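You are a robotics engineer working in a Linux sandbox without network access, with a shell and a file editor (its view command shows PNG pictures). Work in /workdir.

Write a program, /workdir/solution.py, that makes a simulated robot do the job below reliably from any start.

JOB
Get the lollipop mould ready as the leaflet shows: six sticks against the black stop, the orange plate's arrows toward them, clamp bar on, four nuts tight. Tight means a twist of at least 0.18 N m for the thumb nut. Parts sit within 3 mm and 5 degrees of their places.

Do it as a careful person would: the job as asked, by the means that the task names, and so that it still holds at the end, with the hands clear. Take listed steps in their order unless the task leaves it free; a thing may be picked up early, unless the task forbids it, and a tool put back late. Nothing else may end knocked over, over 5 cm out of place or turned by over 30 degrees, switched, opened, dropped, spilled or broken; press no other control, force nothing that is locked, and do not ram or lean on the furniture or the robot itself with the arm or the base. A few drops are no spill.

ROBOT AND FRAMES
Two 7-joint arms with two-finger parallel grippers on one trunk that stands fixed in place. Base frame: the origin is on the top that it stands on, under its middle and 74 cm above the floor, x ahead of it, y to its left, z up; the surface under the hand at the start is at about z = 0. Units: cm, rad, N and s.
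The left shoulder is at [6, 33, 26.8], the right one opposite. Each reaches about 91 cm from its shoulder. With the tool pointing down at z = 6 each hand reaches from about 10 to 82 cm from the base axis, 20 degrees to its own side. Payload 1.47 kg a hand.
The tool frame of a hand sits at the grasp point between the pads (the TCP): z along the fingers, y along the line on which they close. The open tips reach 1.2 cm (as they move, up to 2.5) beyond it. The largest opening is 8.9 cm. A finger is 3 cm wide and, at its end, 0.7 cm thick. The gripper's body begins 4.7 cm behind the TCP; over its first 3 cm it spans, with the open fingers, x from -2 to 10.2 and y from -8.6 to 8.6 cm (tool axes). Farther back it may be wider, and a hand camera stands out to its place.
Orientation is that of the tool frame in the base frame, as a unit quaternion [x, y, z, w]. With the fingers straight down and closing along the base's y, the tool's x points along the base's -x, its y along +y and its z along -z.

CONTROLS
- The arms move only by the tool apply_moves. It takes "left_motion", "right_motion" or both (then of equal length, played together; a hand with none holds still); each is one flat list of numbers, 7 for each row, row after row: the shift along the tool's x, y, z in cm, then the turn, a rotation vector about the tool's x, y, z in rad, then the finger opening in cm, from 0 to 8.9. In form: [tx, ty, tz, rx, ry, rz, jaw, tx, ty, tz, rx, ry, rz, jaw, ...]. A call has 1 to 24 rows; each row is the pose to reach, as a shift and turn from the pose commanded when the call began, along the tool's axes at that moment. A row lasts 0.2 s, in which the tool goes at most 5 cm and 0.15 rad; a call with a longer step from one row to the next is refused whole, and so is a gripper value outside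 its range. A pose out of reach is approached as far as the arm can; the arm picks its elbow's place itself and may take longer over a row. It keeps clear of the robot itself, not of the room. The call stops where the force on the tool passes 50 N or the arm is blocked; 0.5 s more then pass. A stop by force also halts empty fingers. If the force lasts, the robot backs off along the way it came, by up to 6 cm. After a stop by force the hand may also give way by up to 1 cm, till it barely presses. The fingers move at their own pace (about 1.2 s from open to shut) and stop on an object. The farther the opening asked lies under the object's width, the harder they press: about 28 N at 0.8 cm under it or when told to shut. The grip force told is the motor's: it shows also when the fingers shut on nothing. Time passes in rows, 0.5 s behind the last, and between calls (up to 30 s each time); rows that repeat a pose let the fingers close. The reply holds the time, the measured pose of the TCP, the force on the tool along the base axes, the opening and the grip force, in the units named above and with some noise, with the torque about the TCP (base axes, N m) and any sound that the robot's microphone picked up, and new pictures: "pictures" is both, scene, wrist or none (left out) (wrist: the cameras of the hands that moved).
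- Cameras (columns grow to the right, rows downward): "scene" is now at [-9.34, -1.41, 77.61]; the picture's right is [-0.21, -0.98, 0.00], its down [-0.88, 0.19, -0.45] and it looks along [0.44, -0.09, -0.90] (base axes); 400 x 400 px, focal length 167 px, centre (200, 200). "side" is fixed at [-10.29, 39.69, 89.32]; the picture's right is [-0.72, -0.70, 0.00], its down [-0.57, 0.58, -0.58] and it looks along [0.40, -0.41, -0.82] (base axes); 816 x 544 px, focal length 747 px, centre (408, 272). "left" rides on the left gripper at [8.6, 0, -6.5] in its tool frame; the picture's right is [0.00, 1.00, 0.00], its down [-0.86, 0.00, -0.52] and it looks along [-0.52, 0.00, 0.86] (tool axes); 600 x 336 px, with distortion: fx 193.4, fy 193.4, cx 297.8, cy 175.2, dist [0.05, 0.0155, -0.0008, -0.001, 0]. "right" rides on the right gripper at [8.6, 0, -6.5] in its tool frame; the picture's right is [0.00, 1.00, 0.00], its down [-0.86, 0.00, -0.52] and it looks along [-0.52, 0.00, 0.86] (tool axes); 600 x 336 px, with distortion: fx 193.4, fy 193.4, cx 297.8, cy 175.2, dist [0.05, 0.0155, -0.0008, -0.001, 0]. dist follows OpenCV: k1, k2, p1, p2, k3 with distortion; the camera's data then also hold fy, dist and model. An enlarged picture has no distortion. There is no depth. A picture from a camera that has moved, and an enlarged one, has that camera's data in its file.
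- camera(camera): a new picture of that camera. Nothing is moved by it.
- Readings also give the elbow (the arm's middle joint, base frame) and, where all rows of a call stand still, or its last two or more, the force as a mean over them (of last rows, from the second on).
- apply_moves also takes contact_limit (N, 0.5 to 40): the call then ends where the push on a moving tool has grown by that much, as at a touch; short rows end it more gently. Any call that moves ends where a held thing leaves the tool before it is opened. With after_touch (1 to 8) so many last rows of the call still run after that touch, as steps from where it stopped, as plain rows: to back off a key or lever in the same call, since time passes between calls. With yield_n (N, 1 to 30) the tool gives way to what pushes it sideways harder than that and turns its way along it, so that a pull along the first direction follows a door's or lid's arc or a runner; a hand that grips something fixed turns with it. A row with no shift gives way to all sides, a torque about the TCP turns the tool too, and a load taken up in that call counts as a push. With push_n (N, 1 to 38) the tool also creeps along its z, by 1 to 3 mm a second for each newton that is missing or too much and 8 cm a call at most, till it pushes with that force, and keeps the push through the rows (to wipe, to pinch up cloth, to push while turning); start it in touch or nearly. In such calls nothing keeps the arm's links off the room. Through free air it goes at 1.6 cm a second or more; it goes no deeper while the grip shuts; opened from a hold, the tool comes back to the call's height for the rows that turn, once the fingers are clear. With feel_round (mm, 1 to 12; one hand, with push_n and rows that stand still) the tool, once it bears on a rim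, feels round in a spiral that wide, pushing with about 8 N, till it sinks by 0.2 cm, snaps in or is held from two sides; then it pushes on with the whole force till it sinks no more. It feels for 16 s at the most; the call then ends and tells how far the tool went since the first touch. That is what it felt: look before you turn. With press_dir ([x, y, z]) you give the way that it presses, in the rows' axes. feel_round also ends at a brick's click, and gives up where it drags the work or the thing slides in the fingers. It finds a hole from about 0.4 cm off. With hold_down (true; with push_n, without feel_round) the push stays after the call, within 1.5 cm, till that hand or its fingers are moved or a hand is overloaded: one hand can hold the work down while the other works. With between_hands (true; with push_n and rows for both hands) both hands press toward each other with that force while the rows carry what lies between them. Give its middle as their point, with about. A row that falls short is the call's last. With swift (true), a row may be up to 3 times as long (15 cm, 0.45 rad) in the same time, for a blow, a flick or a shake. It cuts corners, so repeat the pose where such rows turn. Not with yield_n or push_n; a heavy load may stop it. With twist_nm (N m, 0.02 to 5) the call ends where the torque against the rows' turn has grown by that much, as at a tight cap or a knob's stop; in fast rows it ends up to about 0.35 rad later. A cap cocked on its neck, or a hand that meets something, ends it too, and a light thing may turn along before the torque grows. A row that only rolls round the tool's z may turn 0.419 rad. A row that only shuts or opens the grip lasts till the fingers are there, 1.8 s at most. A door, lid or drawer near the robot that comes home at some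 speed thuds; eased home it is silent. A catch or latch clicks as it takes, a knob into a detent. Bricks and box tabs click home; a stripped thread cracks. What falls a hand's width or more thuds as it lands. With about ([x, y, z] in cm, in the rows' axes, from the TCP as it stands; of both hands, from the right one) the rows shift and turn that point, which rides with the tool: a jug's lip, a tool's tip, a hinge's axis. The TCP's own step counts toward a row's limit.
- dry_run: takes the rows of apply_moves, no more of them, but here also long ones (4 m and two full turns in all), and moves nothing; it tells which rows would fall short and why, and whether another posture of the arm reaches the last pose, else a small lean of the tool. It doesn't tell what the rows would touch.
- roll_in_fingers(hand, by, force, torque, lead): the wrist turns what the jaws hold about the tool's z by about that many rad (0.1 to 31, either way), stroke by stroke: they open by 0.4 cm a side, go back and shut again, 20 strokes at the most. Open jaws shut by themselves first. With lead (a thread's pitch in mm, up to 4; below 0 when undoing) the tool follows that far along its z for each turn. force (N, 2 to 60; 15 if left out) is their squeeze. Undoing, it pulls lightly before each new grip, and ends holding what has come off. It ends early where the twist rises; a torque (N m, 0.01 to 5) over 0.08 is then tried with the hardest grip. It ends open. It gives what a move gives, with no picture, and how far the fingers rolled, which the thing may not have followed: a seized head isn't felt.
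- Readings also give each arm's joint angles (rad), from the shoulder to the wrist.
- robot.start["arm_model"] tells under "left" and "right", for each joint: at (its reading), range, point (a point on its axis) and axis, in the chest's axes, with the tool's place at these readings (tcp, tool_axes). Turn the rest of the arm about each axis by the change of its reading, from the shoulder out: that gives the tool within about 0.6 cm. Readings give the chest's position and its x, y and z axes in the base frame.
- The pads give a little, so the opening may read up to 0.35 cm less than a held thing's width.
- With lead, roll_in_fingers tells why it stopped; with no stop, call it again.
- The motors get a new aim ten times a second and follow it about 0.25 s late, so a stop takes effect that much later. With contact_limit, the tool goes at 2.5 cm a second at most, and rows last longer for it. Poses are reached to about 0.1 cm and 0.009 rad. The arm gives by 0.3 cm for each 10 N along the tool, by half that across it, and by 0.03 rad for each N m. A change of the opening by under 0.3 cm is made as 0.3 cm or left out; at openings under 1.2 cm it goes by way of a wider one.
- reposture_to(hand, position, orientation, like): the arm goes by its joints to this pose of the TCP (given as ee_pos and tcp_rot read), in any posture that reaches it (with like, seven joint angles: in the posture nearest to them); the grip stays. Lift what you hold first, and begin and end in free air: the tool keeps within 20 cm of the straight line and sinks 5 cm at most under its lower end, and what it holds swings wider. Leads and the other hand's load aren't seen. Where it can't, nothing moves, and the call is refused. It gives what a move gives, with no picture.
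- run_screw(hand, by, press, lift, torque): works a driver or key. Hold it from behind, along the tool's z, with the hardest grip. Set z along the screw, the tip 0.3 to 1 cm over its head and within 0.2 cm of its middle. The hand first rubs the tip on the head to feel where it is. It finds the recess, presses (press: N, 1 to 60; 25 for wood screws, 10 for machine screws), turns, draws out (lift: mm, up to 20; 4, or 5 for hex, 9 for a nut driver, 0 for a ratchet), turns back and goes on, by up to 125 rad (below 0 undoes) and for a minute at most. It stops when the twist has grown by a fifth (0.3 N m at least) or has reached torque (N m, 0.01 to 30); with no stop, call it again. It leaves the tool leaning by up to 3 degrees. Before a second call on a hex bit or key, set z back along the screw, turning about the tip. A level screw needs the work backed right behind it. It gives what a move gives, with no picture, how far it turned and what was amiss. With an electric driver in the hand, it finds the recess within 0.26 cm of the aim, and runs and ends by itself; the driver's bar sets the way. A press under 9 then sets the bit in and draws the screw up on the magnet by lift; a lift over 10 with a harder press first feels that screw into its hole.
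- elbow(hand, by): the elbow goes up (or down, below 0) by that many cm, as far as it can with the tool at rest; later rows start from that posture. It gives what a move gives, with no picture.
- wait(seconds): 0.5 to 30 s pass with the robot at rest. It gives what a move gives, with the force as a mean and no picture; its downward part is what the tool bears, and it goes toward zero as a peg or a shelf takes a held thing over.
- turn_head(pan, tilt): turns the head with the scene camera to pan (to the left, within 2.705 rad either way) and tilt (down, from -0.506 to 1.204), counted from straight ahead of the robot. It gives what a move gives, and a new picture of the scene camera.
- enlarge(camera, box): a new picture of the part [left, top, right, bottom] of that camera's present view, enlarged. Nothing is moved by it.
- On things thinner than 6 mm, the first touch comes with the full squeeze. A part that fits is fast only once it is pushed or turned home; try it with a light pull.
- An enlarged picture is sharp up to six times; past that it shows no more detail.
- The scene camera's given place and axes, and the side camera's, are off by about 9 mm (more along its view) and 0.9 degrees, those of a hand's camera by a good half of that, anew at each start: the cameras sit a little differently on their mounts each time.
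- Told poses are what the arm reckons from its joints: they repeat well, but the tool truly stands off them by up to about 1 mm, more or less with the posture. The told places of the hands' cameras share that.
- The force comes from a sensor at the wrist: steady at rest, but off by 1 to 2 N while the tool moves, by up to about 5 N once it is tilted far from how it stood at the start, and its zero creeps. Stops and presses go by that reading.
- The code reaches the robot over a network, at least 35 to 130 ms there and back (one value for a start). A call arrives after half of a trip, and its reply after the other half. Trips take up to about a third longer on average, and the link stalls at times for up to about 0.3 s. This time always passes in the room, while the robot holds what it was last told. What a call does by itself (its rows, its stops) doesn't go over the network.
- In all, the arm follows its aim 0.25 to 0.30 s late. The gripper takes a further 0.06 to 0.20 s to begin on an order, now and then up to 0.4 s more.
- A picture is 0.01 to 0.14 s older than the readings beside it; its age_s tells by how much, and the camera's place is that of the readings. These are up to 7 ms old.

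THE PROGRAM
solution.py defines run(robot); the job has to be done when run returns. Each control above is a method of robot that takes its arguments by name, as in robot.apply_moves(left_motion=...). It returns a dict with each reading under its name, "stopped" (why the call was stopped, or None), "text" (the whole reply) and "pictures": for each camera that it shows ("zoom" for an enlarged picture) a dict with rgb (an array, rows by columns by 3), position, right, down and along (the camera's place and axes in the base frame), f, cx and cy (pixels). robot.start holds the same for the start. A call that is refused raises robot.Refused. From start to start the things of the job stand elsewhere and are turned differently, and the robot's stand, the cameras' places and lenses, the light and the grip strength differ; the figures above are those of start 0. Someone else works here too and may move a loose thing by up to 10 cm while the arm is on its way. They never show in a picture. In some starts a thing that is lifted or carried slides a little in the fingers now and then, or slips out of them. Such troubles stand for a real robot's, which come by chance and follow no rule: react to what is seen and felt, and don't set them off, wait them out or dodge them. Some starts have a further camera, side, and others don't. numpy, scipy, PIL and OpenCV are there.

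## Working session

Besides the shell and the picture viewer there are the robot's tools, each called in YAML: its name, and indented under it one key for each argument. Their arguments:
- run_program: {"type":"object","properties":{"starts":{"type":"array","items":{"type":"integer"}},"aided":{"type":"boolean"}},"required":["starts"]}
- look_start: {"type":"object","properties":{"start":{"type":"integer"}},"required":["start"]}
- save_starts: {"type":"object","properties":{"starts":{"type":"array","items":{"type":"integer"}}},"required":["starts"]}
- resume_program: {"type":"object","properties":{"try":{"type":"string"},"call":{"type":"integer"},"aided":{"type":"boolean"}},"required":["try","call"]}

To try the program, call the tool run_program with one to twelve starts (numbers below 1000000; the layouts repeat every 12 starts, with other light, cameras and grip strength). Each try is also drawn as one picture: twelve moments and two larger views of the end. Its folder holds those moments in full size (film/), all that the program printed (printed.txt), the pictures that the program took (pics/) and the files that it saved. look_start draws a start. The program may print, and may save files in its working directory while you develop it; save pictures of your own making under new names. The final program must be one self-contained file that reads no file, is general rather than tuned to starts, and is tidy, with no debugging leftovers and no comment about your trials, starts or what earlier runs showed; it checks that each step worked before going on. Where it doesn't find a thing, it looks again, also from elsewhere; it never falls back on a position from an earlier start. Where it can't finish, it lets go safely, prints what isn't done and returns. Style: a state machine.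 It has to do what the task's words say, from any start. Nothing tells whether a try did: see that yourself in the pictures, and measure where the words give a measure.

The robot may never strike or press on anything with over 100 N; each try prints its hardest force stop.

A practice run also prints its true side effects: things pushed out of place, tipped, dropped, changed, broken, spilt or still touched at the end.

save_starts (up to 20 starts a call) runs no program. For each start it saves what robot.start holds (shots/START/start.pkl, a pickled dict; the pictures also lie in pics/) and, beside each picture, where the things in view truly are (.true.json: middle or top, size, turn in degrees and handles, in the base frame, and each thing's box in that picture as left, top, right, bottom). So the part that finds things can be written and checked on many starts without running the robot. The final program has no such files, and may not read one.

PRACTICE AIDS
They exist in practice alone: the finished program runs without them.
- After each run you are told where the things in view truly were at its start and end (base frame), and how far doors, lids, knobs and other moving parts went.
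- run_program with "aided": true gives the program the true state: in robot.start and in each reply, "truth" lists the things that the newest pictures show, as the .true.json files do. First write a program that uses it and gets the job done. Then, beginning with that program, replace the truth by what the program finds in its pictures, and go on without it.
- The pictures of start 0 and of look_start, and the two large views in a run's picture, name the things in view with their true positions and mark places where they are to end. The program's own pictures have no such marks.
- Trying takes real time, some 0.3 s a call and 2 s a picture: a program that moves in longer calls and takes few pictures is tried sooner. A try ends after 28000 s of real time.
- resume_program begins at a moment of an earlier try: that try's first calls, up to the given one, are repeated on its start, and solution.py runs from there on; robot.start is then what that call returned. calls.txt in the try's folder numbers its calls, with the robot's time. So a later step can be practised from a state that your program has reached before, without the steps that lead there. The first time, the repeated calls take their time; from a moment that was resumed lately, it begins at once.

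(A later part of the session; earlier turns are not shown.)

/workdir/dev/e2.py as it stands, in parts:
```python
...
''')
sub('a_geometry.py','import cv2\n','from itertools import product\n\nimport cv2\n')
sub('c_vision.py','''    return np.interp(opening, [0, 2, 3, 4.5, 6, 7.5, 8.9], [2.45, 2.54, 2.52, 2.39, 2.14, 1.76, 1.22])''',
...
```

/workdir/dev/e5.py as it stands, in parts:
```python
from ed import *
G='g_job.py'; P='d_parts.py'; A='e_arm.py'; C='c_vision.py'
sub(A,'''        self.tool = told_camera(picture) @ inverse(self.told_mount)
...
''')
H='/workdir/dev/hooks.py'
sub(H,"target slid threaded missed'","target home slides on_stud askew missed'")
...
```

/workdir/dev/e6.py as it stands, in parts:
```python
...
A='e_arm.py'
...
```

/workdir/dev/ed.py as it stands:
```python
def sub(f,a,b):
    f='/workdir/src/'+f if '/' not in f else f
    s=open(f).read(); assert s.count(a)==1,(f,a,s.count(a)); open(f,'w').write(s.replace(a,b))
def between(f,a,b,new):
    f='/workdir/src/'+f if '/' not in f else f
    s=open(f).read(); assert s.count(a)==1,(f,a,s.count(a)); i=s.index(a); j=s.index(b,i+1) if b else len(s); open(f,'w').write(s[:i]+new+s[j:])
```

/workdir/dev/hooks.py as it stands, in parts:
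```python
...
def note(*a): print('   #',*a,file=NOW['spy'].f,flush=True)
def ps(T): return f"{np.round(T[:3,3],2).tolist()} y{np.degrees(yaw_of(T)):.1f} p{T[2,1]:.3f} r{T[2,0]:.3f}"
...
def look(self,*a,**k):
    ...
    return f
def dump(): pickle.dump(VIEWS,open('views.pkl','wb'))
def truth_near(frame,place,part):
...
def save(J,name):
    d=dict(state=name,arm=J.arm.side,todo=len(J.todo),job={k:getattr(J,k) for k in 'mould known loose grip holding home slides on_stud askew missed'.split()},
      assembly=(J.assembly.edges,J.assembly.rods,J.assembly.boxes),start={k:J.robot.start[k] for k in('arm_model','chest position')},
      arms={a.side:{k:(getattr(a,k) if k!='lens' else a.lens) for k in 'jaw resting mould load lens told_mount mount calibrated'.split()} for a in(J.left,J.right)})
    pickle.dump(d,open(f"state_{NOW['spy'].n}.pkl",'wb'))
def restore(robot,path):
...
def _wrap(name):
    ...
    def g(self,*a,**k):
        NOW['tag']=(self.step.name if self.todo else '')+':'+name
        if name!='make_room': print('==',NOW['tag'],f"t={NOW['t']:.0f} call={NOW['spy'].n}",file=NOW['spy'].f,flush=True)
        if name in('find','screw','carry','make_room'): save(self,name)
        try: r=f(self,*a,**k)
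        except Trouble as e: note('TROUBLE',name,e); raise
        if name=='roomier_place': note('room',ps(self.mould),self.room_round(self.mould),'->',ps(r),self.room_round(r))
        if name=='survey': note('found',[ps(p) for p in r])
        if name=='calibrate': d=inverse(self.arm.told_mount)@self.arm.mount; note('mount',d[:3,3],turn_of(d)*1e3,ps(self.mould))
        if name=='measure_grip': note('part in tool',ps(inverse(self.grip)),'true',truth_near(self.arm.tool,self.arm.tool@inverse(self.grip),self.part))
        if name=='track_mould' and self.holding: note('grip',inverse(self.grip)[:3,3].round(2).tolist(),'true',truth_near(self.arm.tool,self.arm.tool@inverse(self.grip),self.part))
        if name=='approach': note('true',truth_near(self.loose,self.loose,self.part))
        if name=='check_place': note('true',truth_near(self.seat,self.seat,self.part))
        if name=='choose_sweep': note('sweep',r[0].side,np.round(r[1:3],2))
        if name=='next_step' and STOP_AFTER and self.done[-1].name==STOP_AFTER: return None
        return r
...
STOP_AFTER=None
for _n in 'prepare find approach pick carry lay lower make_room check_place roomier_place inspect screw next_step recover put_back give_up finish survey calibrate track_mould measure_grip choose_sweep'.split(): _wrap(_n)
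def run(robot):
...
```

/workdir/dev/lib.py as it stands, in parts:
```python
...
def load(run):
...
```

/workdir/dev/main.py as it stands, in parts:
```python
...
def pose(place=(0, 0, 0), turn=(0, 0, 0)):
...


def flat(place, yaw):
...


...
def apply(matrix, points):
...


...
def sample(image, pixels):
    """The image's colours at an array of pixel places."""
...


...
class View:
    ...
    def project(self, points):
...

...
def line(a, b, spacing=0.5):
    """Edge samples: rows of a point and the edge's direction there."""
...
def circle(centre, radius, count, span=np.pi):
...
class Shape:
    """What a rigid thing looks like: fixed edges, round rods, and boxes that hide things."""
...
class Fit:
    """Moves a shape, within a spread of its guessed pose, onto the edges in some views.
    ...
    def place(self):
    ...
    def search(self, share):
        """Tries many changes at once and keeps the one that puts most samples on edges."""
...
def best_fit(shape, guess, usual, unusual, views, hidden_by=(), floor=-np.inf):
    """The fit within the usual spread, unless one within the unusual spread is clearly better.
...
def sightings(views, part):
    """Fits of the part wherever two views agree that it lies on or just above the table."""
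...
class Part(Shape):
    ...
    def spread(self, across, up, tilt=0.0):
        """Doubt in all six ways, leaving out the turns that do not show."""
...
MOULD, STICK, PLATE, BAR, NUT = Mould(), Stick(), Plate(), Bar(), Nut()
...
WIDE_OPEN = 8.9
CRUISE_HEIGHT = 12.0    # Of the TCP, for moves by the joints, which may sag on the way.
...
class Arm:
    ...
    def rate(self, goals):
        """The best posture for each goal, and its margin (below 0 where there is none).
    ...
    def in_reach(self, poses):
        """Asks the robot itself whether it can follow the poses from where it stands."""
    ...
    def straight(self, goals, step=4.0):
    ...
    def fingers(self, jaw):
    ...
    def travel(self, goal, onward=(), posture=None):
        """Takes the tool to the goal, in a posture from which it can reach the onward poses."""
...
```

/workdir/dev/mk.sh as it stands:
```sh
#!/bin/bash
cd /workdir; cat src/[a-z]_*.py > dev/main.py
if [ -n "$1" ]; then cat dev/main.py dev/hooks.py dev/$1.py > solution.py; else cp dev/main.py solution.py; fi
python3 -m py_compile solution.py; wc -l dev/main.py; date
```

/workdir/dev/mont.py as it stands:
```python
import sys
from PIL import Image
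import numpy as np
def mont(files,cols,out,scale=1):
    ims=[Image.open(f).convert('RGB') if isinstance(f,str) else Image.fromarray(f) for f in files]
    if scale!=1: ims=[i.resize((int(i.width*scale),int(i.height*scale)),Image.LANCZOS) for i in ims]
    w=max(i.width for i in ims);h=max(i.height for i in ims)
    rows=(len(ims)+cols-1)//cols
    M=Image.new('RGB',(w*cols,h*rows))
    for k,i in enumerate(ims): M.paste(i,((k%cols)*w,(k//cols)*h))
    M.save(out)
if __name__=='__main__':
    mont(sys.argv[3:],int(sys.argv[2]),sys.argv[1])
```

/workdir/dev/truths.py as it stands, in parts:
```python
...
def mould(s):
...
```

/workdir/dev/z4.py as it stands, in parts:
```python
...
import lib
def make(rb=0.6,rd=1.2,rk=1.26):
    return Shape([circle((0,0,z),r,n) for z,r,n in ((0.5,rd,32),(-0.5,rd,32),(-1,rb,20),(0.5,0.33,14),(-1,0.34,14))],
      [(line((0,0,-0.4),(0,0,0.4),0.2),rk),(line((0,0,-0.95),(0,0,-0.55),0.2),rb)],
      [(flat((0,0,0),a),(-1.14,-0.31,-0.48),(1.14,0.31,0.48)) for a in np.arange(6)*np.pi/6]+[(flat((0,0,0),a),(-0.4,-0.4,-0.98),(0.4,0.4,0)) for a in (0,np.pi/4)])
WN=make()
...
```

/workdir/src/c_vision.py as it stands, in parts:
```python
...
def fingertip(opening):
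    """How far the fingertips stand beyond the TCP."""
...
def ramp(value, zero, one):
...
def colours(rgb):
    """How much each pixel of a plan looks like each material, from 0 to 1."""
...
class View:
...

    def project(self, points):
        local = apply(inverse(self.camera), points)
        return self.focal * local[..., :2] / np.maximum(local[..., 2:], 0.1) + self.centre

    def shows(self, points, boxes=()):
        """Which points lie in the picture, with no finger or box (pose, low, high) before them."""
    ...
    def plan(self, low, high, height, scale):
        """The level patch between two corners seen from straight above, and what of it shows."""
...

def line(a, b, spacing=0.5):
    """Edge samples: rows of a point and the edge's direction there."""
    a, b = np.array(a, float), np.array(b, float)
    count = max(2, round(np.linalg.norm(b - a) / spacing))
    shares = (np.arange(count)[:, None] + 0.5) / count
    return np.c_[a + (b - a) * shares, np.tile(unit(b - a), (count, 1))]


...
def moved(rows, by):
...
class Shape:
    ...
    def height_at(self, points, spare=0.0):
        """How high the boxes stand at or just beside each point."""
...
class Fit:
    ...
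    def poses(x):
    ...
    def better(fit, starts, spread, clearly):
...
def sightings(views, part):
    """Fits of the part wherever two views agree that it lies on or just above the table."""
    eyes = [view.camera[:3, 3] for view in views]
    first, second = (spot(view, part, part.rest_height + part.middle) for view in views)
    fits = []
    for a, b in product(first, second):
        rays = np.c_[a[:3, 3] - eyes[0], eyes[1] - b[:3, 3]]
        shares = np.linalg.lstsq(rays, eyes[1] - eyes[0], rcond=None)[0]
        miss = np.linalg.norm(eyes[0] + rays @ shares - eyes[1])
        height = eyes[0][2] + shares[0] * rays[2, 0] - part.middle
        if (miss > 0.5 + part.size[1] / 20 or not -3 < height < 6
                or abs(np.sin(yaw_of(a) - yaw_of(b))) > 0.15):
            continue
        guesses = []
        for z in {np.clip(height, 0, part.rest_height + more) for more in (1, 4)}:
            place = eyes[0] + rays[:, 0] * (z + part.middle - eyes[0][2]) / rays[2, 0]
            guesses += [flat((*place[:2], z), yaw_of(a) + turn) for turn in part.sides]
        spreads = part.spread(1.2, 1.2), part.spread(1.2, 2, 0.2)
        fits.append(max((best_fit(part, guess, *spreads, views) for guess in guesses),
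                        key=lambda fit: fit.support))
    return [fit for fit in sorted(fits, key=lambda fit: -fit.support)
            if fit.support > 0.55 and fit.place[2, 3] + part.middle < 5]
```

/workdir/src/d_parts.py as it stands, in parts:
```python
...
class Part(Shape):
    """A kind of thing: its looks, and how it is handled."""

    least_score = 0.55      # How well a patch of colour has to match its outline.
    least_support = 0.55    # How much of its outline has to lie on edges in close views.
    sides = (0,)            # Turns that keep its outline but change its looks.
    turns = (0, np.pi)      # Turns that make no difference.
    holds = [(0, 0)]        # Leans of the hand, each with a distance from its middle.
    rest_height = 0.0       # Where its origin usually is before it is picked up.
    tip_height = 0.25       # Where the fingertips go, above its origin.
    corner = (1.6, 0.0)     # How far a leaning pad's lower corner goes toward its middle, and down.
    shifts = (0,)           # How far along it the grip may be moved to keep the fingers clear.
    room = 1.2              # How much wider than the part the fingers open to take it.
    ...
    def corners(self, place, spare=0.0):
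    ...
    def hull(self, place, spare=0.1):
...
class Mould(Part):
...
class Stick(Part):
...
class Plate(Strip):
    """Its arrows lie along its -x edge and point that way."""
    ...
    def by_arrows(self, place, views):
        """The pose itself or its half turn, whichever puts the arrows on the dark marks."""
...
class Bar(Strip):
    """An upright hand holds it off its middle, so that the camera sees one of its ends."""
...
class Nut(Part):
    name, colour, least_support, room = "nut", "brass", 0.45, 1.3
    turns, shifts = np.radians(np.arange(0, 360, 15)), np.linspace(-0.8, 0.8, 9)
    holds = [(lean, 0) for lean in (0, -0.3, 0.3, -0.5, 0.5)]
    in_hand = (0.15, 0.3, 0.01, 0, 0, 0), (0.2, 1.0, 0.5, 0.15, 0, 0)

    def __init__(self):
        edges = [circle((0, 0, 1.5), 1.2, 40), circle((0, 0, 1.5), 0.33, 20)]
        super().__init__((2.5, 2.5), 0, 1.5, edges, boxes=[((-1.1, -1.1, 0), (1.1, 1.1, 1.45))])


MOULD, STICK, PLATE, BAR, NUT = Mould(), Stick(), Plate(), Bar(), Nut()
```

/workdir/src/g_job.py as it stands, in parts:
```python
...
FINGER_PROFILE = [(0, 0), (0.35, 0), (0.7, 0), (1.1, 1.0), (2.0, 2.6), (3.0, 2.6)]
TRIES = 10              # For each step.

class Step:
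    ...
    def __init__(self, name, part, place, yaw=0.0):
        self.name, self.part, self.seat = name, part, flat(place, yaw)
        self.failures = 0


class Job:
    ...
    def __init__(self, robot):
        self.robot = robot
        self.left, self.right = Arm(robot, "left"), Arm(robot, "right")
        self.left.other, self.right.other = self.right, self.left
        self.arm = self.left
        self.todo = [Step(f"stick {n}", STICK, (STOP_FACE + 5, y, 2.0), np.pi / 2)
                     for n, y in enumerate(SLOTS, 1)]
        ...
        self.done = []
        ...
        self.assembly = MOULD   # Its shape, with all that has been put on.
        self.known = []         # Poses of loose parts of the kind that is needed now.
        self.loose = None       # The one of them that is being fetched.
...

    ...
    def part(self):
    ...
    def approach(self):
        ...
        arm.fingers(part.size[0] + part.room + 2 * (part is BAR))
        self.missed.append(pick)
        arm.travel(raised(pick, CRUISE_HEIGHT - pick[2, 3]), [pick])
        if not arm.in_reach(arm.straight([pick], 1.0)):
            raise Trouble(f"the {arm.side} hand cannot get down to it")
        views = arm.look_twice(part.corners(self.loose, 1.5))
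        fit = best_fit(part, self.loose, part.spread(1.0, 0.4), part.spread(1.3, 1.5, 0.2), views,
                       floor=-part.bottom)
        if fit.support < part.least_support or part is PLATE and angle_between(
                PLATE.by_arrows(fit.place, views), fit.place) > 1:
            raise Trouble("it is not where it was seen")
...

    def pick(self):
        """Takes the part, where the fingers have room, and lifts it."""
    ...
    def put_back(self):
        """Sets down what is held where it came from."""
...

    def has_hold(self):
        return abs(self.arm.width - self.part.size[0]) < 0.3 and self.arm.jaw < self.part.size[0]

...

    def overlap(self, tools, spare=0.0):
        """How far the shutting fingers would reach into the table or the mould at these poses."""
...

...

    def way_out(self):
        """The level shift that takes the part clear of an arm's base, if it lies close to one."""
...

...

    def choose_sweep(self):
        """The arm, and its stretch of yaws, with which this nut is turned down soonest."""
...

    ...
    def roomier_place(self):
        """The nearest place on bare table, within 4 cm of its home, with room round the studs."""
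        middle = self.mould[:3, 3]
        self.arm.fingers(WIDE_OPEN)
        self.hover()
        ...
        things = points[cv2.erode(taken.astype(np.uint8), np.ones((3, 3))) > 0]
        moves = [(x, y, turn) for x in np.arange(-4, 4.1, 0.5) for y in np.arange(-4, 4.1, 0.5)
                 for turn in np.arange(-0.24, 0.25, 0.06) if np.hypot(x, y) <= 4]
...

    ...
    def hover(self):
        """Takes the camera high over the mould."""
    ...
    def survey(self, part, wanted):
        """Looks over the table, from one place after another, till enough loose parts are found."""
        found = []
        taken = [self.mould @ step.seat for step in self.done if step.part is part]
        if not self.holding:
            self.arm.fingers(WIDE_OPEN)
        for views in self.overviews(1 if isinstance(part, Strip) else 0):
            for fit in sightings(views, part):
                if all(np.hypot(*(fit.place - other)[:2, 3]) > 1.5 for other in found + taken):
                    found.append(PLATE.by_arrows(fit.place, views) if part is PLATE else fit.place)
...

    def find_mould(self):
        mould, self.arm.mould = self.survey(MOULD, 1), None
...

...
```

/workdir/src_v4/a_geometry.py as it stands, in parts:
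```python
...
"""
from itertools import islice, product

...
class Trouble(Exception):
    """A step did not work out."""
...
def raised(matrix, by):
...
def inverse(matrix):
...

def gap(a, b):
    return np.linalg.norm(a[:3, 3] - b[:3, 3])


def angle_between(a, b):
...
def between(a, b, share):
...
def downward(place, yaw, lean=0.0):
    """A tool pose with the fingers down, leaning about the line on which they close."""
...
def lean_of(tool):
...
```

View /workdir/dev/m1.png

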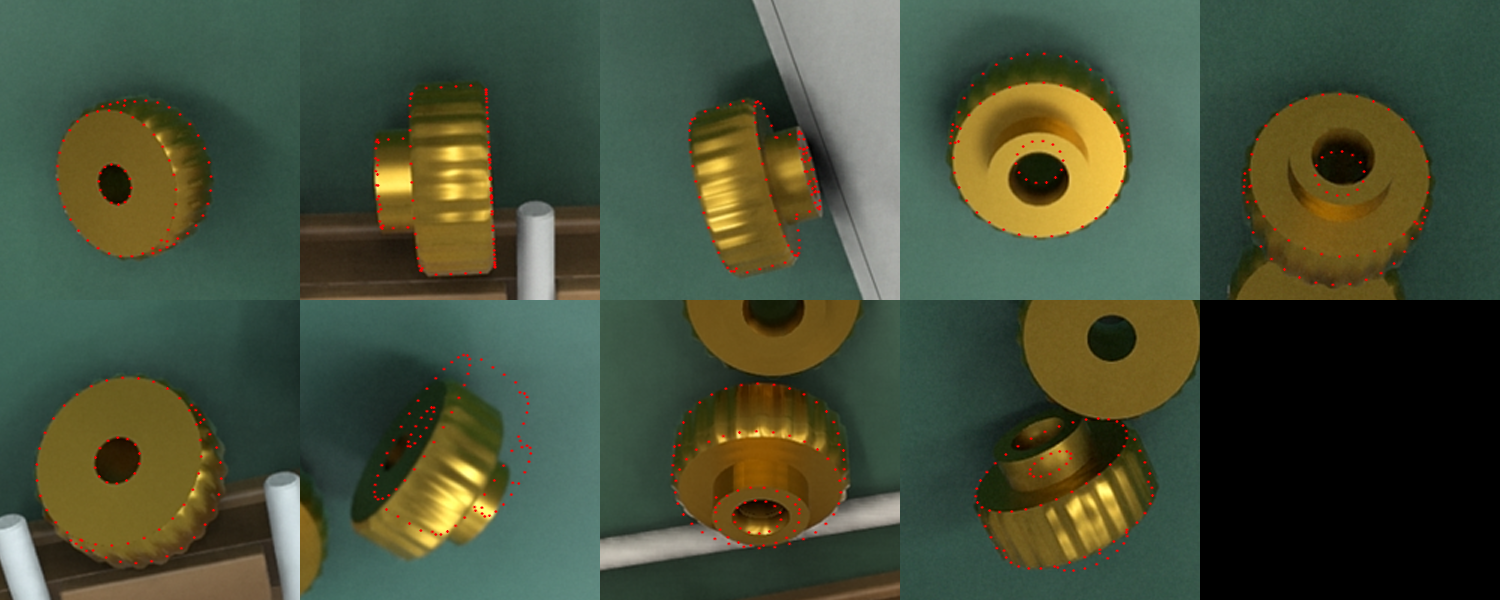

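```bash
cd /workdir/dev && cat > z5.py <<'E'
from z3 import *
S=Shape([circle((0,0,0),1.2,48)])
R=np.arange(0.25,1.4,0.02); Z=np.arange(-1.1,0.9,0.04); A=np.zeros((len(R),len(Z))); zs=[]
for s,t,w,c in D:
    if t['tilt']!=180: continue
    f=Fit(S,flat((*t['centre'][:2],1.0),0),(.4,.4,.3,0,0,0),c); zs.append((f.place[2,3].round(2),round(f.support,2)))
    if f.support<.85: continue
    for v in c:
        g=np.linalg.norm(np.stack([cv2.Sobel(v.tone,-1,1,0),cv2.Sobel(v.tone,-1,0,1)],-1),axis=(-1,-2))[...,None].repeat(3,-1)
        for i,r in enumerate(R):
            P=np.array([apply(f.place,circle((0,0,z),r,40)[:,:3]) for z in Z]); e=sample(g,v.project(P))[...,0]
            A[i]+=np.mean(e/(e+.2),1)
print(zs)
from scipy.ndimage import maximum_filter
M=(A==maximum_filter(A,5))
print(sorted([(round(A[i,j],1),round(R[i],2),round(Z[j],2)) for i,j in zip(*np.nonzero(M))])[::-1][:8])
E
python3 z5.py | sed 's/np.float64//g'
```

```text
[((1.0), (1.0)), ((1.02), (0.96)), ((0.97), (1.0)), ((0.93), (0.99)), ((1.16), (0.98)), ((1.11), (0.92)), ((1.22), (1.0)), ((0.96), (1.0)), ((1.03), (1.0)), ((0.99), (0.67)), ((0.97), (1.0)), ((0.95), (1.0)), ((1.02), (0.9)), ((1.01), (0.84)), ((0.89), (0.99)), ((0.94), (0.95)), ((0.93), (0.89)), ((0.97), (0.97))]
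[((27.1), (0.41), (0.5)), ((26.0), (1.21), (-0.02)), ((17.2), (0.63), (-0.18)), ((16.9), (0.53), (0.02)), ((15.6), (0.29), (-0.82)), ((14.6), (0.25), (-1.1)), ((14.3), (0.83), (0.82)), ((14.0), (0.71), (0.5))]
```

```bash
cd /workdir/dev && sed -i 's/def make(rb=0.6,/def make(rb=0.69,/; s/(-1,0.34,14)/(-1,0.41,20)/; s/(-0.4,-0.4,-0.98),(0.4,0.4,0)/(-0.46,-0.46,-0.98),(0.46,0.46,0)/' z4.py && python3 z4.py
```

```text
0 37 37 sup 0.80 other 0.46 up 0.35 z0.02 [ 0.03 -0.18 -0.16] 1.8
0 90 90 sup 0.77 other 0.37 up 0.38 z0.62 [-0.01 -0.03  0.07] 1.9
0 90 90 sup 0.76 other 0.37 up 0.32 z0.37 [-0.   -0.13 -0.1 ] 1.8
0 180 180 sup 0.71 other 0.64 up 0.00 z-0.50 [-0.04 -0.09 -0.06] 1.7
1 129 129 sup 0.69 other 0.58 up 0.33 z-0.03 [-0.06  0.01  0.09] 1.6
1 180 179 sup 0.70 other 0.63 up 0.00 z-0.47 [ 0.01  0.08 -0.05] 1.6
2 180 179 sup 0.74 other 0.68 up 0.00 z-0.52 [ 0.02 -0.01 -0.09] 1.5
2 180 179 sup 0.77 other 0.55 up 0.00 z-0.56 [ 0.05 -0.09 -0.14] 1.4
2 47 48 sup 0.64 other 0.43 up 0.50 z0.01 [ 0.12  0.02 -0.07] 1.6
3 180 179 sup 0.73 other 0.68 up 0.73 z-0.34 [-0.09  0.07  0.08] 1.5
3 180 1 sup 0.68 other 0.68 up 0.68 z-0.39 [-0.01  0.05 -0.46] 1.6
3 180 178 sup 0.66 other 0.47 up 0.75 z-0.27 [-0.01  0.04  0.13] 1.7
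3 90 92 sup 0.37 other 0.31 up 0.30 z0.29 [-0.23 -0.45  0.02] 1.8
4 180 170 sup 0.57 other 0.56 up 0.00 z-0.53 [-0.05 -0.3  -0.11] 1.5
4 180 179 sup 0.68 other 0.61 up 0.00 z-0.47 [-0.03 -0.1  -0.03] 1.8
4 180 179 sup 0.56 other 0.54 up 0.00 z-0.47 [ 0.04 -0.1  -0.09] 1.7
5 180 180 sup 0.77 other 0.71 up 0.00 z-0.52 [ 0.    0.02 -0.09] 1.6
5 180 179 sup 0.77 other 0.45 up 0.00 z-0.54 [-0.07  0.02 -0.13] 1.8
5 157 157 sup 0.73 other 0.55 up 0.30 z-0.05 [ 0.06 -0.01 -0.08] 1.8
6 90 90 sup 0.78 other 0.49 up 0.38 z0.52 [ 0.06  0.02 -0.03] 1.9
6 180 179 sup 0.71 other 0.65 up 0.00 z-0.48 [ 0.01 -0.03 -0.03] 1.7
6 180 2 sup 0.60 other 0.36 up 0.00 z-0.49 [ 0.    0.04 -0.57] 1.9
7 180 179 sup 0.73 other 0.67 up 0.00 z-0.60 [ 0.06  0.   -0.19] 1.6
7 180 179 sup 0.71 other 0.66 up 0.00 z-0.56 [ 0.04  0.02 -0.15] 1.8
7 180 179 sup 0.69 other 0.64 up 0.00 z-0.57 [-0.01  0.03 -0.15] 1.8
7 180 179 sup 0.71 other 0.66 up 0.00 z-0.52 [-0.02 -0.07 -0.07] 1.7
```

View /workdir/dev/m1.png

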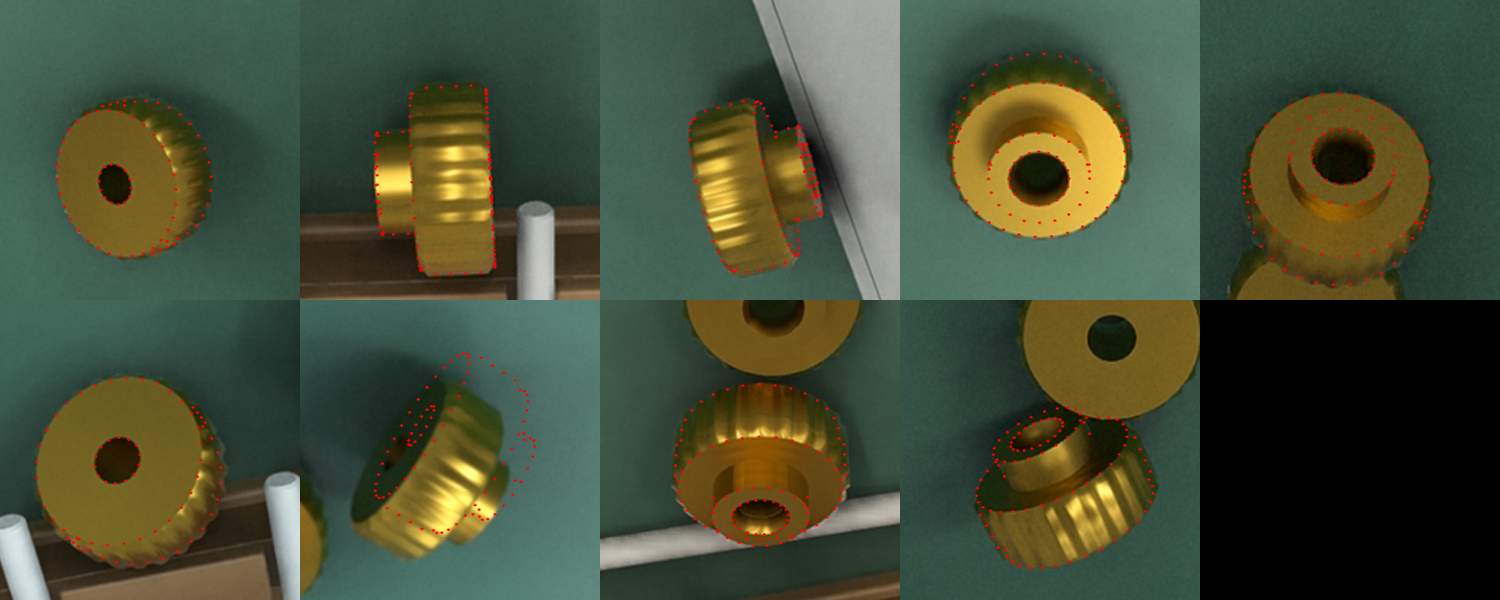

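```bash
cd /workdir/dev && cat > z4.py <<'E'
from z3 import *
import lib
WN=Shape([circle((0,0,z),r,n) for z,r,n in ((0.5,1.2,32),(-0.5,1.2,32),(-1,0.69,14),(0.5,0.33,32),(-1,0.41,32))],
      [(line((0,0,-0.4),(0,0,0.4),0.2),1.26),(line((0,0,-0.95),(0,0,-0.55),0.2),0.69)],
      [(flat((0,0,0),a),(-1.14,-0.31,-0.48),(1.14,0.31,0.48)) for a in np.arange(6)*np.pi/6]+[(flat((0,0,0),a),(-0.46,-0.46,-0.98),(0.46,0.46,0)) for a in (0,np.pi/4)])
def tilt(p): return np.arccos(np.clip(p[2,2],-1,1))
def merit(f): return f.support+min(0,0.15+apply(f.place,WN.edges[:,:3])[:,2].min())*0.5
def lies(xy,views):
    G=[((*xy,1.0),0,0),((*xy,0.5),0,np.pi)]+[((*xy,1.25),y,t) for t in (0.7,np.pi/2,2.4) for y in np.arange(12)*np.pi/6]
    F=sorted([Fit(WN,flat(p,y)@pose(turn=(t,0,0)),(0.8,0.8,0.5,0.25,0.25,0),views) for p,y,t in G],key=merit)
    return F+[Fit(WN,f.place@pose(turn=(t,0,0)),(0.4,0.4,0.4,0.15,0.15,0),views) for f in F[-4:] for t in (0,np.pi)]
def ups():
    out=[]
    for run in sorted(glob.glob('/workdir/runs/025_*')):
        V=load(run.split('/')[-1]); n=0
        for i,v in enumerate(V):
            if v.tag.startswith('nut') and v.tag.endswith('approach') and v.d.get('best') and n<4:
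                t=min([t for t in v.d['truth'] if 'thumb nut' in t['name']],key=lambda t:np.hypot(*(t['centre'][:2]-v.tool[:2,3])))
                out.append((run[-2:],t,None,V[i:i+2])); n+=1
    return out
if __name__=='__main__':
  rng=np.random.default_rng(1); o=[]
  for s,t,w,c in (D if sys.argv[1]=='t' else ups()):
    t0=time.time(); F=lies(np.array(t['centre'][:2])+rng.normal(0,.3,2),c); f=max(F,key=merit)
    other=max([merit(g) for g in F if np.dot(g.place[:3,2],f.place[:3,2])<0.9])
    o.append(f"{t['tilt']}>{round(np.degrees(tilt(f.place)))} {merit(f):.2f}/{other:.2f} e{np.abs(apply(f.place,(0,0,-.25))-t['centre']).max():.1f}")
  print(' | '.join(o),time.time()-t0)
E
python3 z4.py t > /tmp/a & python3 z4.py u; wait; cat /tmp/a
```

```text
0>0 0.79/0.37 e0.1 | 0>2 0.66/0.48 e0.1 | 0>1 0.56/0.33 e0.0 | 0>0 0.76/0.38 e0.1 | 0>1 0.83/0.41 e0.1 | 0>2 0.64/0.41 e0.1 | 0>1 0.71/0.35 e0.1 | 0>0 0.80/0.40 e0.1 | 0>0 0.80/0.44 e0.0 | 0>1 0.85/0.42 e0.1 | 0>1 0.65/0.33 e0.1 | 0>0 0.78/0.38 e0.1 | 0>1 0.80/0.43 e0.1 | 0>0 0.80/0.42 e0.1 | 0>0 0.79/0.39 e0.1 | 0>1 0.59/0.32 e0.1 | 0>1 0.75/0.38 e0.2 | 0>1 0.83/0.40 e0.2 | 0>1 0.72/0.37 e0.2 | 0>1 0.79/0.39 e0.2 | 0>0 0.84/0.48 e0.1 | 0>0 0.84/0.42 e0.1 | 0>0 0.83/0.43 e0.0 | 0>1 0.79/0.40 e0.1 | 0>1 0.80/0.42 e0.2 | 0>1 0.59/0.37 e0.1 | 0>1 0.54/0.35 e0.1 | 0>0 0.60/0.37 e0.1 | 0>1 0.84/0.42 e0.2 | 0>0 0.84/0.42 e0.1 | 0>1 0.74/0.34 e0.1 | 0>1 0.74/0.39 e0.1 | 0>1 0.69/0.37 e0.0 | 0>1 0.77/0.38 e0.1 | 0>0 0.80/0.39 e0.0 | 0>0 0.81/0.41 e0.0 | 0>1 0.82/0.46 e0.1 | 0>0 0.80/0.38 e0.1 | 0>1 0.81/0.40 e0.0 | 0>1 0.75/0.36 e0.2 | 0>0 0.81/0.40 e0.1 | 0>0 0.81/0.43 e0.0 | 0>1 0.79/0.39 e0.1 | 0>0 0.81/0.40 e0.1 | 0>1 0.77/0.36 e0.1 | 0>0 0.80/0.40 e0.1 | 0>4 0.76/0.58 e0.1 | 0>0 0.65/0.35 e0.0 2.9171509742736816
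37>37 0.82/0.43 e0.2 | 90>90 0.77/0.46 e0.1 | 90>90 0.75/0.45 e0.1 | 180>180 0.76/0.38 e0.1 | 129>129 0.74/0.47 e0.1 | 180>179 0.74/0.40 e0.1 | 180>179 0.79/0.45 e0.1 | 180>179 0.81/0.46 e0.1 | 47>46 0.73/0.48 e0.1 | 180>179 0.79/0.42 e0.1 | 180>180 0.71/0.45 e0.1 | 180>179 0.74/0.42 e0.1 | 90>39 0.37/0.35 e0.3 | 180>179 0.81/0.41 e0.2 | 180>179 0.72/0.38 e0.1 | 180>179 0.59/0.39 e0.1 | 180>180 0.81/0.46 e0.1 | 180>179 0.81/0.46 e0.1 | 157>157 0.75/0.54 e0.1 | 90>90 0.80/0.45 e0.1 | 180>179 0.75/0.43 e0.0 | 180>179 0.69/0.53 e0.1 | 180>180 0.78/0.44 e0.2 | 180>179 0.75/0.37 e0.1 | 180>179 0.73/0.44 e0.1 | 180>179 0.75/0.40 e0.1 6.145522356033325
```

```bash
cd /workdir/dev && cat > z6.py <<'E'
from z4 import *
import lib
class FF:
    def __init__(s,sh,g,*a,**k): s.place=g; s.support=1
def cands(w,th):
    NUT.least_score=th; b=lib.best_fit; lib.best_fit=FF
    F=sightings(w,NUT); lib.best_fit=b; return [f.place for f in F]
def judge(w,T,only=None):
    o=[]
    for p in cands(w,0.35):
        d=[np.hypot(*(p[:2,3]-t['centre'][:2])) for t in T]; k=int(np.argmin(d)); true=d[k]<1.5
        if true and T[k]['tilt'] in(0,180): continue
        f=max(lies(p[:2,3],w),key=merit)
        up=best_fit(NUT,p,NUT.spread(1.2,1.2),NUT.spread(1.2,2,.2),w)
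        o.append(f"{'T'+str(T[k]['tilt']) if true else 'F'} {merit(f):.2f}>{np.degrees(tilt(f.place)):.0f} u{up.support:.2f}"+('' if true else str(p[:3,3].round().astype(int))))
    return o
if sys.argv[1]=='t':
  for s,t,w,c in D:
    if t['tilt']!=180: print(s,t['tilt'],judge(w,[t for t in w[1].d['truth']+w[0].d['truth'] if 'thumb nut' in t['name']]))
else:
  for run in sorted(glob.glob('/workdir/runs/025_*')):
    V=load(run.split('/')[-1]); S=[v for v in V if v.tag.startswith('nut') and v.tag.endswith('survey')][:12]
    print(run[-2:],[judge(S[i:i+2],[t for t in S[i].d['truth']+S[i+1].d['truth'] if 'thumb nut' in t['name']]) for i in range(0,len(S),2)])
E
python3 z6.py t > /tmp/a & python3 z6.py u; wait; cat /tmp/a
```

```text
71 [[]]
72 [[], []]
73 [[], []]
74 [[]]
75 [[]]
76 [[], [], []]
77 [[], []]
78 [[]]
79 [[]]
80 [[], ['F 0.77>31 u0.91[32  8  1]'], ['F 0.66>136 u0.89[ 19 -21   1]'], ['F 0.78>7 u0.83[ 27 -21   1]', 'F 0.92>10 u0.95[32  8  1]'], ['F 0.63>51 u0.84[ 27 -22   1]', 'F 0.65>46 u0.87[ 19 -20   1]'], ['F 0.66>83 u0.87[ 27 -21   1]', 'F 0.89>6 u0.96[32  8  1]']]
81 [[], ['F 0.71>30 u0.88[26  7  1]']]
94 [[], [], ['F 0.82>15 u0.89[29 28  1]'], [], [], ['F 0.85>10 u0.88[28 28  1]']]
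0 37 ['T37 0.89>20 u0.95']
0 90 ['T37 0.96>21 u0.95', 'T90 0.80>119 u0.73']
0 90 ['T37 0.90>36 u0.91', 'T90 0.86>120 u0.62', 'T90 0.76>92 u0.61']
1 129 ['T129 0.83>5 u0.80']
2 47 ['T47 0.78>97 u0.62']
3 90 ['T90 0.91>87 u0.51']
5 157 ['T157 0.83>15 u0.77']
6 90 ['T90 0.77>17 u0.78']
```

```bash
cd /workdir && cp -r src src_v5 && cd dev && cat > e9.py <<'E'
from ed import *
sub('a_geometry.py','from itertools import','from functools import cached_property\nfrom itertools import')
sub('a_geometry.py','''def gap(a, b):''','''def tipped(matrix, angle):
    return matrix @ pose(turn=(angle, 0, 0))


def tilt_of(matrix):
    return np.arccos(np.clip(matrix[2, 2], -1, 1))


def gap(a, b):''')
sub('c_vision.py','''    def project(self, points):''','''    @cached_property
    def things(self):
        """How little each pixel looks like bare table."""
        return colours(self.rgb)["any"]

    def project(self, points):''')
sub('c_vision.py','''def line(a, b, spacing=0.5):''','''def taken_up(views, points):
    """Which points may lie in some thing, as no view shows bare table through them."""
    taken = np.ones(points.shape[:-1], bool)
    for view in views:
        column, row = np.moveaxis(np.clip(view.project(points) + 0.5, 0, view.size - 1), -1, 0)
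        taken &= ~view.shows(points) | (view.things[row.astype(int), column.astype(int)] > 0.5)
    return taken


def line(a, b, spacing=0.5):''')
sub('c_vision.py','if fit.support > 0.55 and fit.place','if fit.support > part.least_support and fit.place')
sub('d_parts.py','lie on edges in close views.','lie on edges.')
sub('d_parts.py','''    name, colour, least_support, room = "nut", "brass", 0.45, 1.3''','''    name, colour, least_score, least_support, room = "nut", "brass", 0.35, 0.45, 1.3''')
sub('d_parts.py','''MOULD, STICK, PLATE, BAR, NUT = Mould(), Stick(), Plate(), Bar(), Nut()''','''class WholeNut(Shape):
    """A nut that may lie any way up.  Its origin is the middle of its knurled disc."""

    # Tilts from which it settles upright, on its rim and upside down, with its origin's height.
    rests = [(0.12, 1.05), (1.69, 1.3), (np.pi, 0.5)]
    stroke = (1.1, -0.35)       # Leans of the hand between which it is rolled a quarter turn.

    def __init__(self):
        circles = (0.5, 1.2, 32), (-0.5, 1.2, 32), (-1, 0.69, 14), (0.5, 0.33, 32), (-1, 0.41, 32)
        boxes = [(flat((0, 0, 0), yaw), (-1.14, -0.31, -0.48), (1.14, 0.31, 0.48))
                 for yaw in np.radians(np.arange(0, 180, 30))]
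        boxes += [(flat((0, 0, 0), yaw), (-0.46, -0.46, -0.98), (0.46, 0.46, 0))
                  for yaw in (0, np.pi / 4)]
        super().__init__([circle((0, 0, z), radius, count) for z, radius, count in circles],
                         [(line((0, 0, -0.4), (0, 0, 0.4), 0.2), 1.26),
                          (line((0, 0, -0.95), (0, 0, -0.55), 0.2), 0.69)], boxes)

    def locate(self, middle, views):
        """The best fit near that point, of all the ways in which it may lie."""
        def merit(fit):
            return fit.support + 0.5 * min(0, 0.15 + moved(self.edges, fit.place)[:, 2].min())

        ways = [(0, 0), (np.pi, 0), *product((0.7, np.pi / 2, 2.4), np.arange(12) * np.pi / 6)]
        fits = sorted((Fit(self, tipped(flat(middle, yaw), tilt), (0.8, 0.8, 0.6, 0.25, 0.25, 0),
                           views) for tilt, yaw in ways), key=merit)
        fits += [Fit(self, tipped(fit.place, flip), (0.4, 0.4, 0.4, 0.15, 0.15, 0), views)
                 for fit in fits[-4:] for flip in (0, np.pi)]
        return max(fits, key=merit)

    @staticmethod
    def grip(lean, offset=0.0, side=-1):
        """The tool's pose, in level axes at the origin, with the rim between the pads' ends."""
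        return (downward((0, 0, 0), side * np.pi / 2, lean)
                @ pose((offset, 0, 0.35 - fingertip(NUT.size[0]))))


MOULD, STICK, PLATE, BAR, NUT, WHOLE_NUT = Mould(), Stick(), Plate(), Bar(), Nut(), WholeNut()''')

g='g_job.py'
sub(g,'''TRIES = 10 ''','''GRIPPER_EDGE = [(-2, y, -4.7, 1) for y in np.linspace(-7, 7, 9)]     # Low when the hand leans far.
TRIES = 10 ''')
sub(g,'''        self.failures = 0
''','''        self.failures = 0
        self.rolls = 0
''')
sub(g,'''        self.known = []  ''','''        self.views = []         # Pictures of the table since the last search began.
        self.known = []  ''')
sub(g,'''        fit = best_fit(part, self.loose, part.spread(1.0, 0.4),''','''        self.views += views
        if part is NUT:
            fit = WHOLE_NUT.locate(apply(self.loose, (0, 0, 1)), views)
            if fit.support > part.least_support and not self.is_on_already(fit.place) and (
                    tilt_of(fit.place) > 0.3 or self.cramp(pick[None]) > 0.4):
                self.loose, self.missed = fit.place, self.missed[:-1]
                return self.roll_over
        fit = best_fit(part, self.loose, part.spread(1.0, 0.4),''')
sub(g,'''        if fit.support < part.least_support or part is PLATE and angle_between(
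                PLATE.by_arrows(fit.place, views), fit.place) > 1:''','''        if fit.support < part.least_support or self.is_on_already(fit.place) or (
                part is PLATE and angle_between(PLATE.by_arrows(fit.place, views), fit.place) > 1):''')
sub(g,'''    def pick(self):''','''    def roll_over(self):
        """Takes a toppled or hemmed-in nut to open ground, and rolls it toward upright there."""
        self.step.rolls += 1
        if self.step.rolls > TRIES:
            raise Trouble("it does not stay upright")
        self.loose, self.grip, goal = self.choose_roll()
        self.go_above(self.loose @ self.grip)
        self.missed.pop()
        self.askew = True
        self.pick()
        self.loose = goal
        self.put_back()
        self.astray = [flat(goal[:3, 3] - (0, 0, 1), 0)]
        return self.recover

    def pick(self):''')
sub(g,'''        self.missed.append(pick)
        arm.travel(raised(pick, CRUISE_HEIGHT - pick[2, 3]), [pick])
        if not arm.in_reach(arm.straight([pick], 1.0)):
            raise Trouble(f"the {arm.side} hand cannot get down to it")
''','''        self.go_above(pick)
''')
sub(g,'''    def has_hold(self):''','''    def go_above(self, pick):
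        """The pick counts as missed until the caller knows better."""
        self.missed.append(pick)
        self.arm.travel(raised(pick, CRUISE_HEIGHT - pick[2, 3]), [pick])
        if not self.arm.in_reach(self.arm.straight([pick], 1.0)):
            raise Trouble(f"the {self.arm.side} hand cannot get down to it")

    def has_hold(self):''')
between(g,'    def overlap(self, tools','    def way_out(self)','''    def hand_points(self, tools):
        """Points on the shutting fingers and on the gripper's body, at these poses."""
        width, room = self.part.size[0], self.part.room
        points = [(x, side * ((width + room) / 2 + y), fingertip(width) - back, 1)
                  for y, back in [(0.1 - room / 2, 0), *FINGER_PROFILE]
                  for x in np.linspace(-1.5, 1.5, 9) for side in (-1, 1)]
        return (np.array(points + GRIPPER_EDGE) @ np.swapaxes(tools, -1, -2))[..., :3]

    def overlap(self, tools, spare=0.0):
        """How far the hand would reach into the table or the mould at these poses."""
        points = self.hand_points(tools)
        ground = self.assembly.height_at(apply(inverse(self.mould), points), spare)
        return np.maximum(0, ground + 0.08 - points[..., 2]).max(-1)

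    def cramp(self, tools):
        """A toll for picks at which the mould, or whatever is near a nut, leaves little room."""
        toll = 0.25 * sum(np.minimum(self.overlap(tools, spare), 1) for spare in (0.1, 0.45))
        if self.part is NUT:
            points = self.hand_points(tools)[:, 18:]    # Without those that touch the nut.
            met = taken_up(self.views, np.maximum(points, (-np.inf, -np.inf, 1.2)))
            toll += 0.3 * self.overlap(tools) + 0.5 * ramp(
                np.sum(met & (points[..., 2] < 2.4), 1), 0, 10)
        return toll

    def hindrance(self, tools):
        """A toll for cramped picks, and for such as have failed."""
        toll = self.cramp(tools)
        for missed in self.missed:
            toll += 0.3 * ((np.linalg.norm((tools - missed)[:, :2, 3], axis=1) < 1)
                           & (tools[:, :3, 0] @ missed[:3, 0] > 0.9))
        return toll

''')
sub(g,'''    def choose_sweep(self):''','''    def choose_roll(self):
        """Level axes at the nut, a grip in them, and the pose to which to take those axes."""
        arm, ground = self.arm, self.open_ground()
        tilt, axis = tilt_of(self.loose), self.loose[:3, 2]
        yaws = NUT.turns[::2] if np.sin(tilt) < 0.25 else [0]
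        axes = [flat(self.loose[:3, 3], np.arctan2(axis[0], -axis[1]) + yaw) for yaw in yaws]
        goals = [tipped(raised(ground, height), rest - tilt) for rest, height in WHOLE_NUT.rests]
        ways = list(product((0, 0.3, -0.35, 0.7, 1.1), (0, 0.6, -0.6, 1.15, -1.15), (1, -1)))
        grips = np.array([WHOLE_NUT.grip(*way) for way in ways])
        strains = np.abs(ways) @ (0.1, 0.05, 0)

        def merits(tools):
            margins = arm.rate(tools)[1]
            return np.where(margins > 0.05, np.minimum(margins, 0.4), -9) - self.hindrance(tools)

        picks = np.array([merits(frame @ grips) - strains for frame in axes])
        puts = np.array([merits(goal @ grips) - 0.4 * turns for turns, goal in enumerate(goals)])
        way = np.argmax(picks.max(0) + puts.max(0))
        if picks[:, way].max() + puts[:, way].max() < -5:
            raise Trouble(f"the {arm.side} hand cannot get it to open ground")
        return axes[picks[:, way].argmax()], grips[way], goals[puts[:, way].argmax()]

    def open_ground(self):
        """A pose on bare table, near the nut, at which the hand has room to roll it over."""
        places = np.array(list(product(range(12, 41, 3), range(-48, 49, 3), [1.2])))
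        round_about = np.vstack([circle((0, 0, 0), radius, 16)[:, :3] for radius in (1, 3, 5)])
        distances = np.linalg.norm(places - self.loose[:3, 3], axis=1)
        costs = 0.004 * distances + taken_up(self.views, places[:, None] + round_about).sum(1) / 6
        best = np.repeat(np.argsort(costs)[:60], 8)
        spots = np.array([flat(place, turn * np.pi / 4) for turn, place in enumerate(places[best])])
        ends = [spots @ WHOLE_NUT.grip(lean, 1.15) for lean in WHOLE_NUT.stroke]
        scores = np.min([self.arm.rate(tools)[1] - self.overlap(tools, 3) for tools in ends], 0)
        return raised(spots[np.argmax(np.minimum(scores, 0.6) - costs[best])], -1.2)

    def choose_sweep(self):''')
between(g,'''        middle = self.mould[:3, 3]
        self.arm.fingers(WIDE_OPEN)''','        moves = [(x, y, turn)','''        middle, things = self.mould[:3, 3], np.zeros((0, 3))
        self.hover()
        for jaw in (2, WIDE_OPEN):      # The fingers hide different things.
            self.arm.fingers(jaw)
            view = self.arm.look(MOULD.corners(self.mould, 8))
            rgb, _, points = view.plan(middle[:2] - 24, middle[:2] + 24, 0, 4)
            taken = (colours(rgb)["any"] > 0.5) & view.shows(points, [MOULD.hull(self.mould, 1)])
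            things = np.r_[things, points[cv2.erode(taken.astype(np.uint8), np.ones((3, 3))) > 0]]
''')
between(g,'''        found = []
        taken = [''','        if not self.holding:','''        found, self.views = [], []
''')
sub(g,'''            for fit in sightings(views, part):
                if all(np.hypot(*(fit.place - other)[:2, 3]) > 1.5 for other in found + taken):''','''            self.views += views
            for fit in sightings(views, part):
                if (part is MOULD or not self.is_on_already(fit.place)) and all(
                        np.hypot(*(fit.place - other)[:2, 3]) > 1.5 for other in found):''')
sub(g,'''    def find_mould(self):''','''    def is_on_already(self, place):
        """Whether this is where an earlier step has put a part of the kind that is needed now."""
        return any(np.hypot(*(place - self.mould @ step.seat)[:2, 3]) < 1.5
                   for step in self.done if step.part is self.part)

    def find_mould(self):''')
E
python3 e9.py && sed -i "s/on_stud askew missed'/on_stud askew missed views'/; s/'prepare find approach pick/'prepare find approach roll_over choose_roll pick/" hooks.py && python3 - <<'E'
from ed import *
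sub('/workdir/dev/hooks.py',"        if name=='choose_sweep'","        if name=='choose_roll': note('roll',ps(r[0]),'lean',round(lean_of(r[1]),2),'to',ps(r[2]@r[1]),'lean',round(lean_of(r[2]@r[1]),2))\n        if name=='roll_over': note('rolled',[(t['centre'],t['tilt']) for t in NOW['truth'] or [] if 'thumb nut' in t['name']])\n        if name=='choose_sweep'")
sub('/workdir/dev/hooks.py',"def dump():","""_loc=WholeNut.locate
def locate(self,m,views):
    f=_loc(self,m,views); note('lies',[v.index for v in views],f'sup {f.support:.2f}',f.place[:3,3].round(2),'tilt',round(np.degrees(tilt_of(f.place))),'true',[(t['centre'],t['tilt']) for t in NOW['truth'] or [] if 'thumb nut' in t['name'] and np.linalg.norm(t['centre']-f.place[:3,3])<2]); return f
WholeNut.locate=locate
def dump():""")
sub('/workdir/dev/hooks.py',"for k in 'mould known loose grip holding home slides on_stud askew missed views'.split()}","for k in 'mould known loose grip holding home slides on_stud askew missed'.split()+['views']*(name=='find' and bool(J.known) and J.part is NUT)}")
E
awk 'length>100' ../src/*.py; cd ..; dev/mk.sh t_dev; ls runs/026_start0 | grep state | sort -t_ -k2 -n | tail -2
```

```text
1825 dev/main.py
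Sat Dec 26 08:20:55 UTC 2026
state_134.pkl
state_164.pkl
```

```bash
cd /workdir/dev && python3 - <<'E'
from ed import *
sub('/workdir/dev/hooks.py',"+['views']*(name=='find' and bool(J.known) and J.part is NUT)}","}")
E
cp t_x.py t_drop.py; cat > t_x.py <<'E'
import glob,re
def run(robot):
    S=re.search(r'start(\d+)',os.getcwd()).group(1)
    J=restore(robot,max(glob.glob(f'/workdir/runs/026_start{S}/state_*.pkl'),key=lambda f:int(f.split('_')[-1][:-4])))
    fin=[]; J.is_on_already=lambda p:any(np.hypot(*(p[:2,3]-q))<1.5 for q in fin)
    J.missed=[]; J.slides=9; J.step.failures=1; state=J.find; bad=0
    try:
        while len(fin)<4 and bad<8:
            try:
                state=state()
                if state==J.pick:
                    t=min([t for t in NOW['truth'] if 'thumb nut' in t['name']],key=lambda t:np.linalg.norm(t['centre']-J.loose[:3,3]))
                    print('upright',t['centre'],t['tilt'],'rolls',J.step.rolls,'t',NOW['t']); fin.append(J.loose[:2,3].copy()); J.step.rolls=0; J.known=[]; state=J.find
                    J.todo.pop() if len(J.todo)>1 else 0
            except (Trouble,J.robot.Refused) as e: print('trouble',e); bad+=1; state=J.recover
    except Exception: traceback.print_exc()
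    finally: dump()
E
cd ..; dev/mk.sh t_x; for s in 0 1 2 3 4 5 6 7; do ls runs/026_start$s | grep state | sort -t_ -k2 -n | tail -1; done | tr '\n' ' '
```

```text
1825 dev/main.py
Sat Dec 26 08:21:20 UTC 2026
state_164.pkl state_150.pkl state_168.pkl state_185.pkl state_181.pkl state_178.pkl state_214.pkl state_185.pkl 
```

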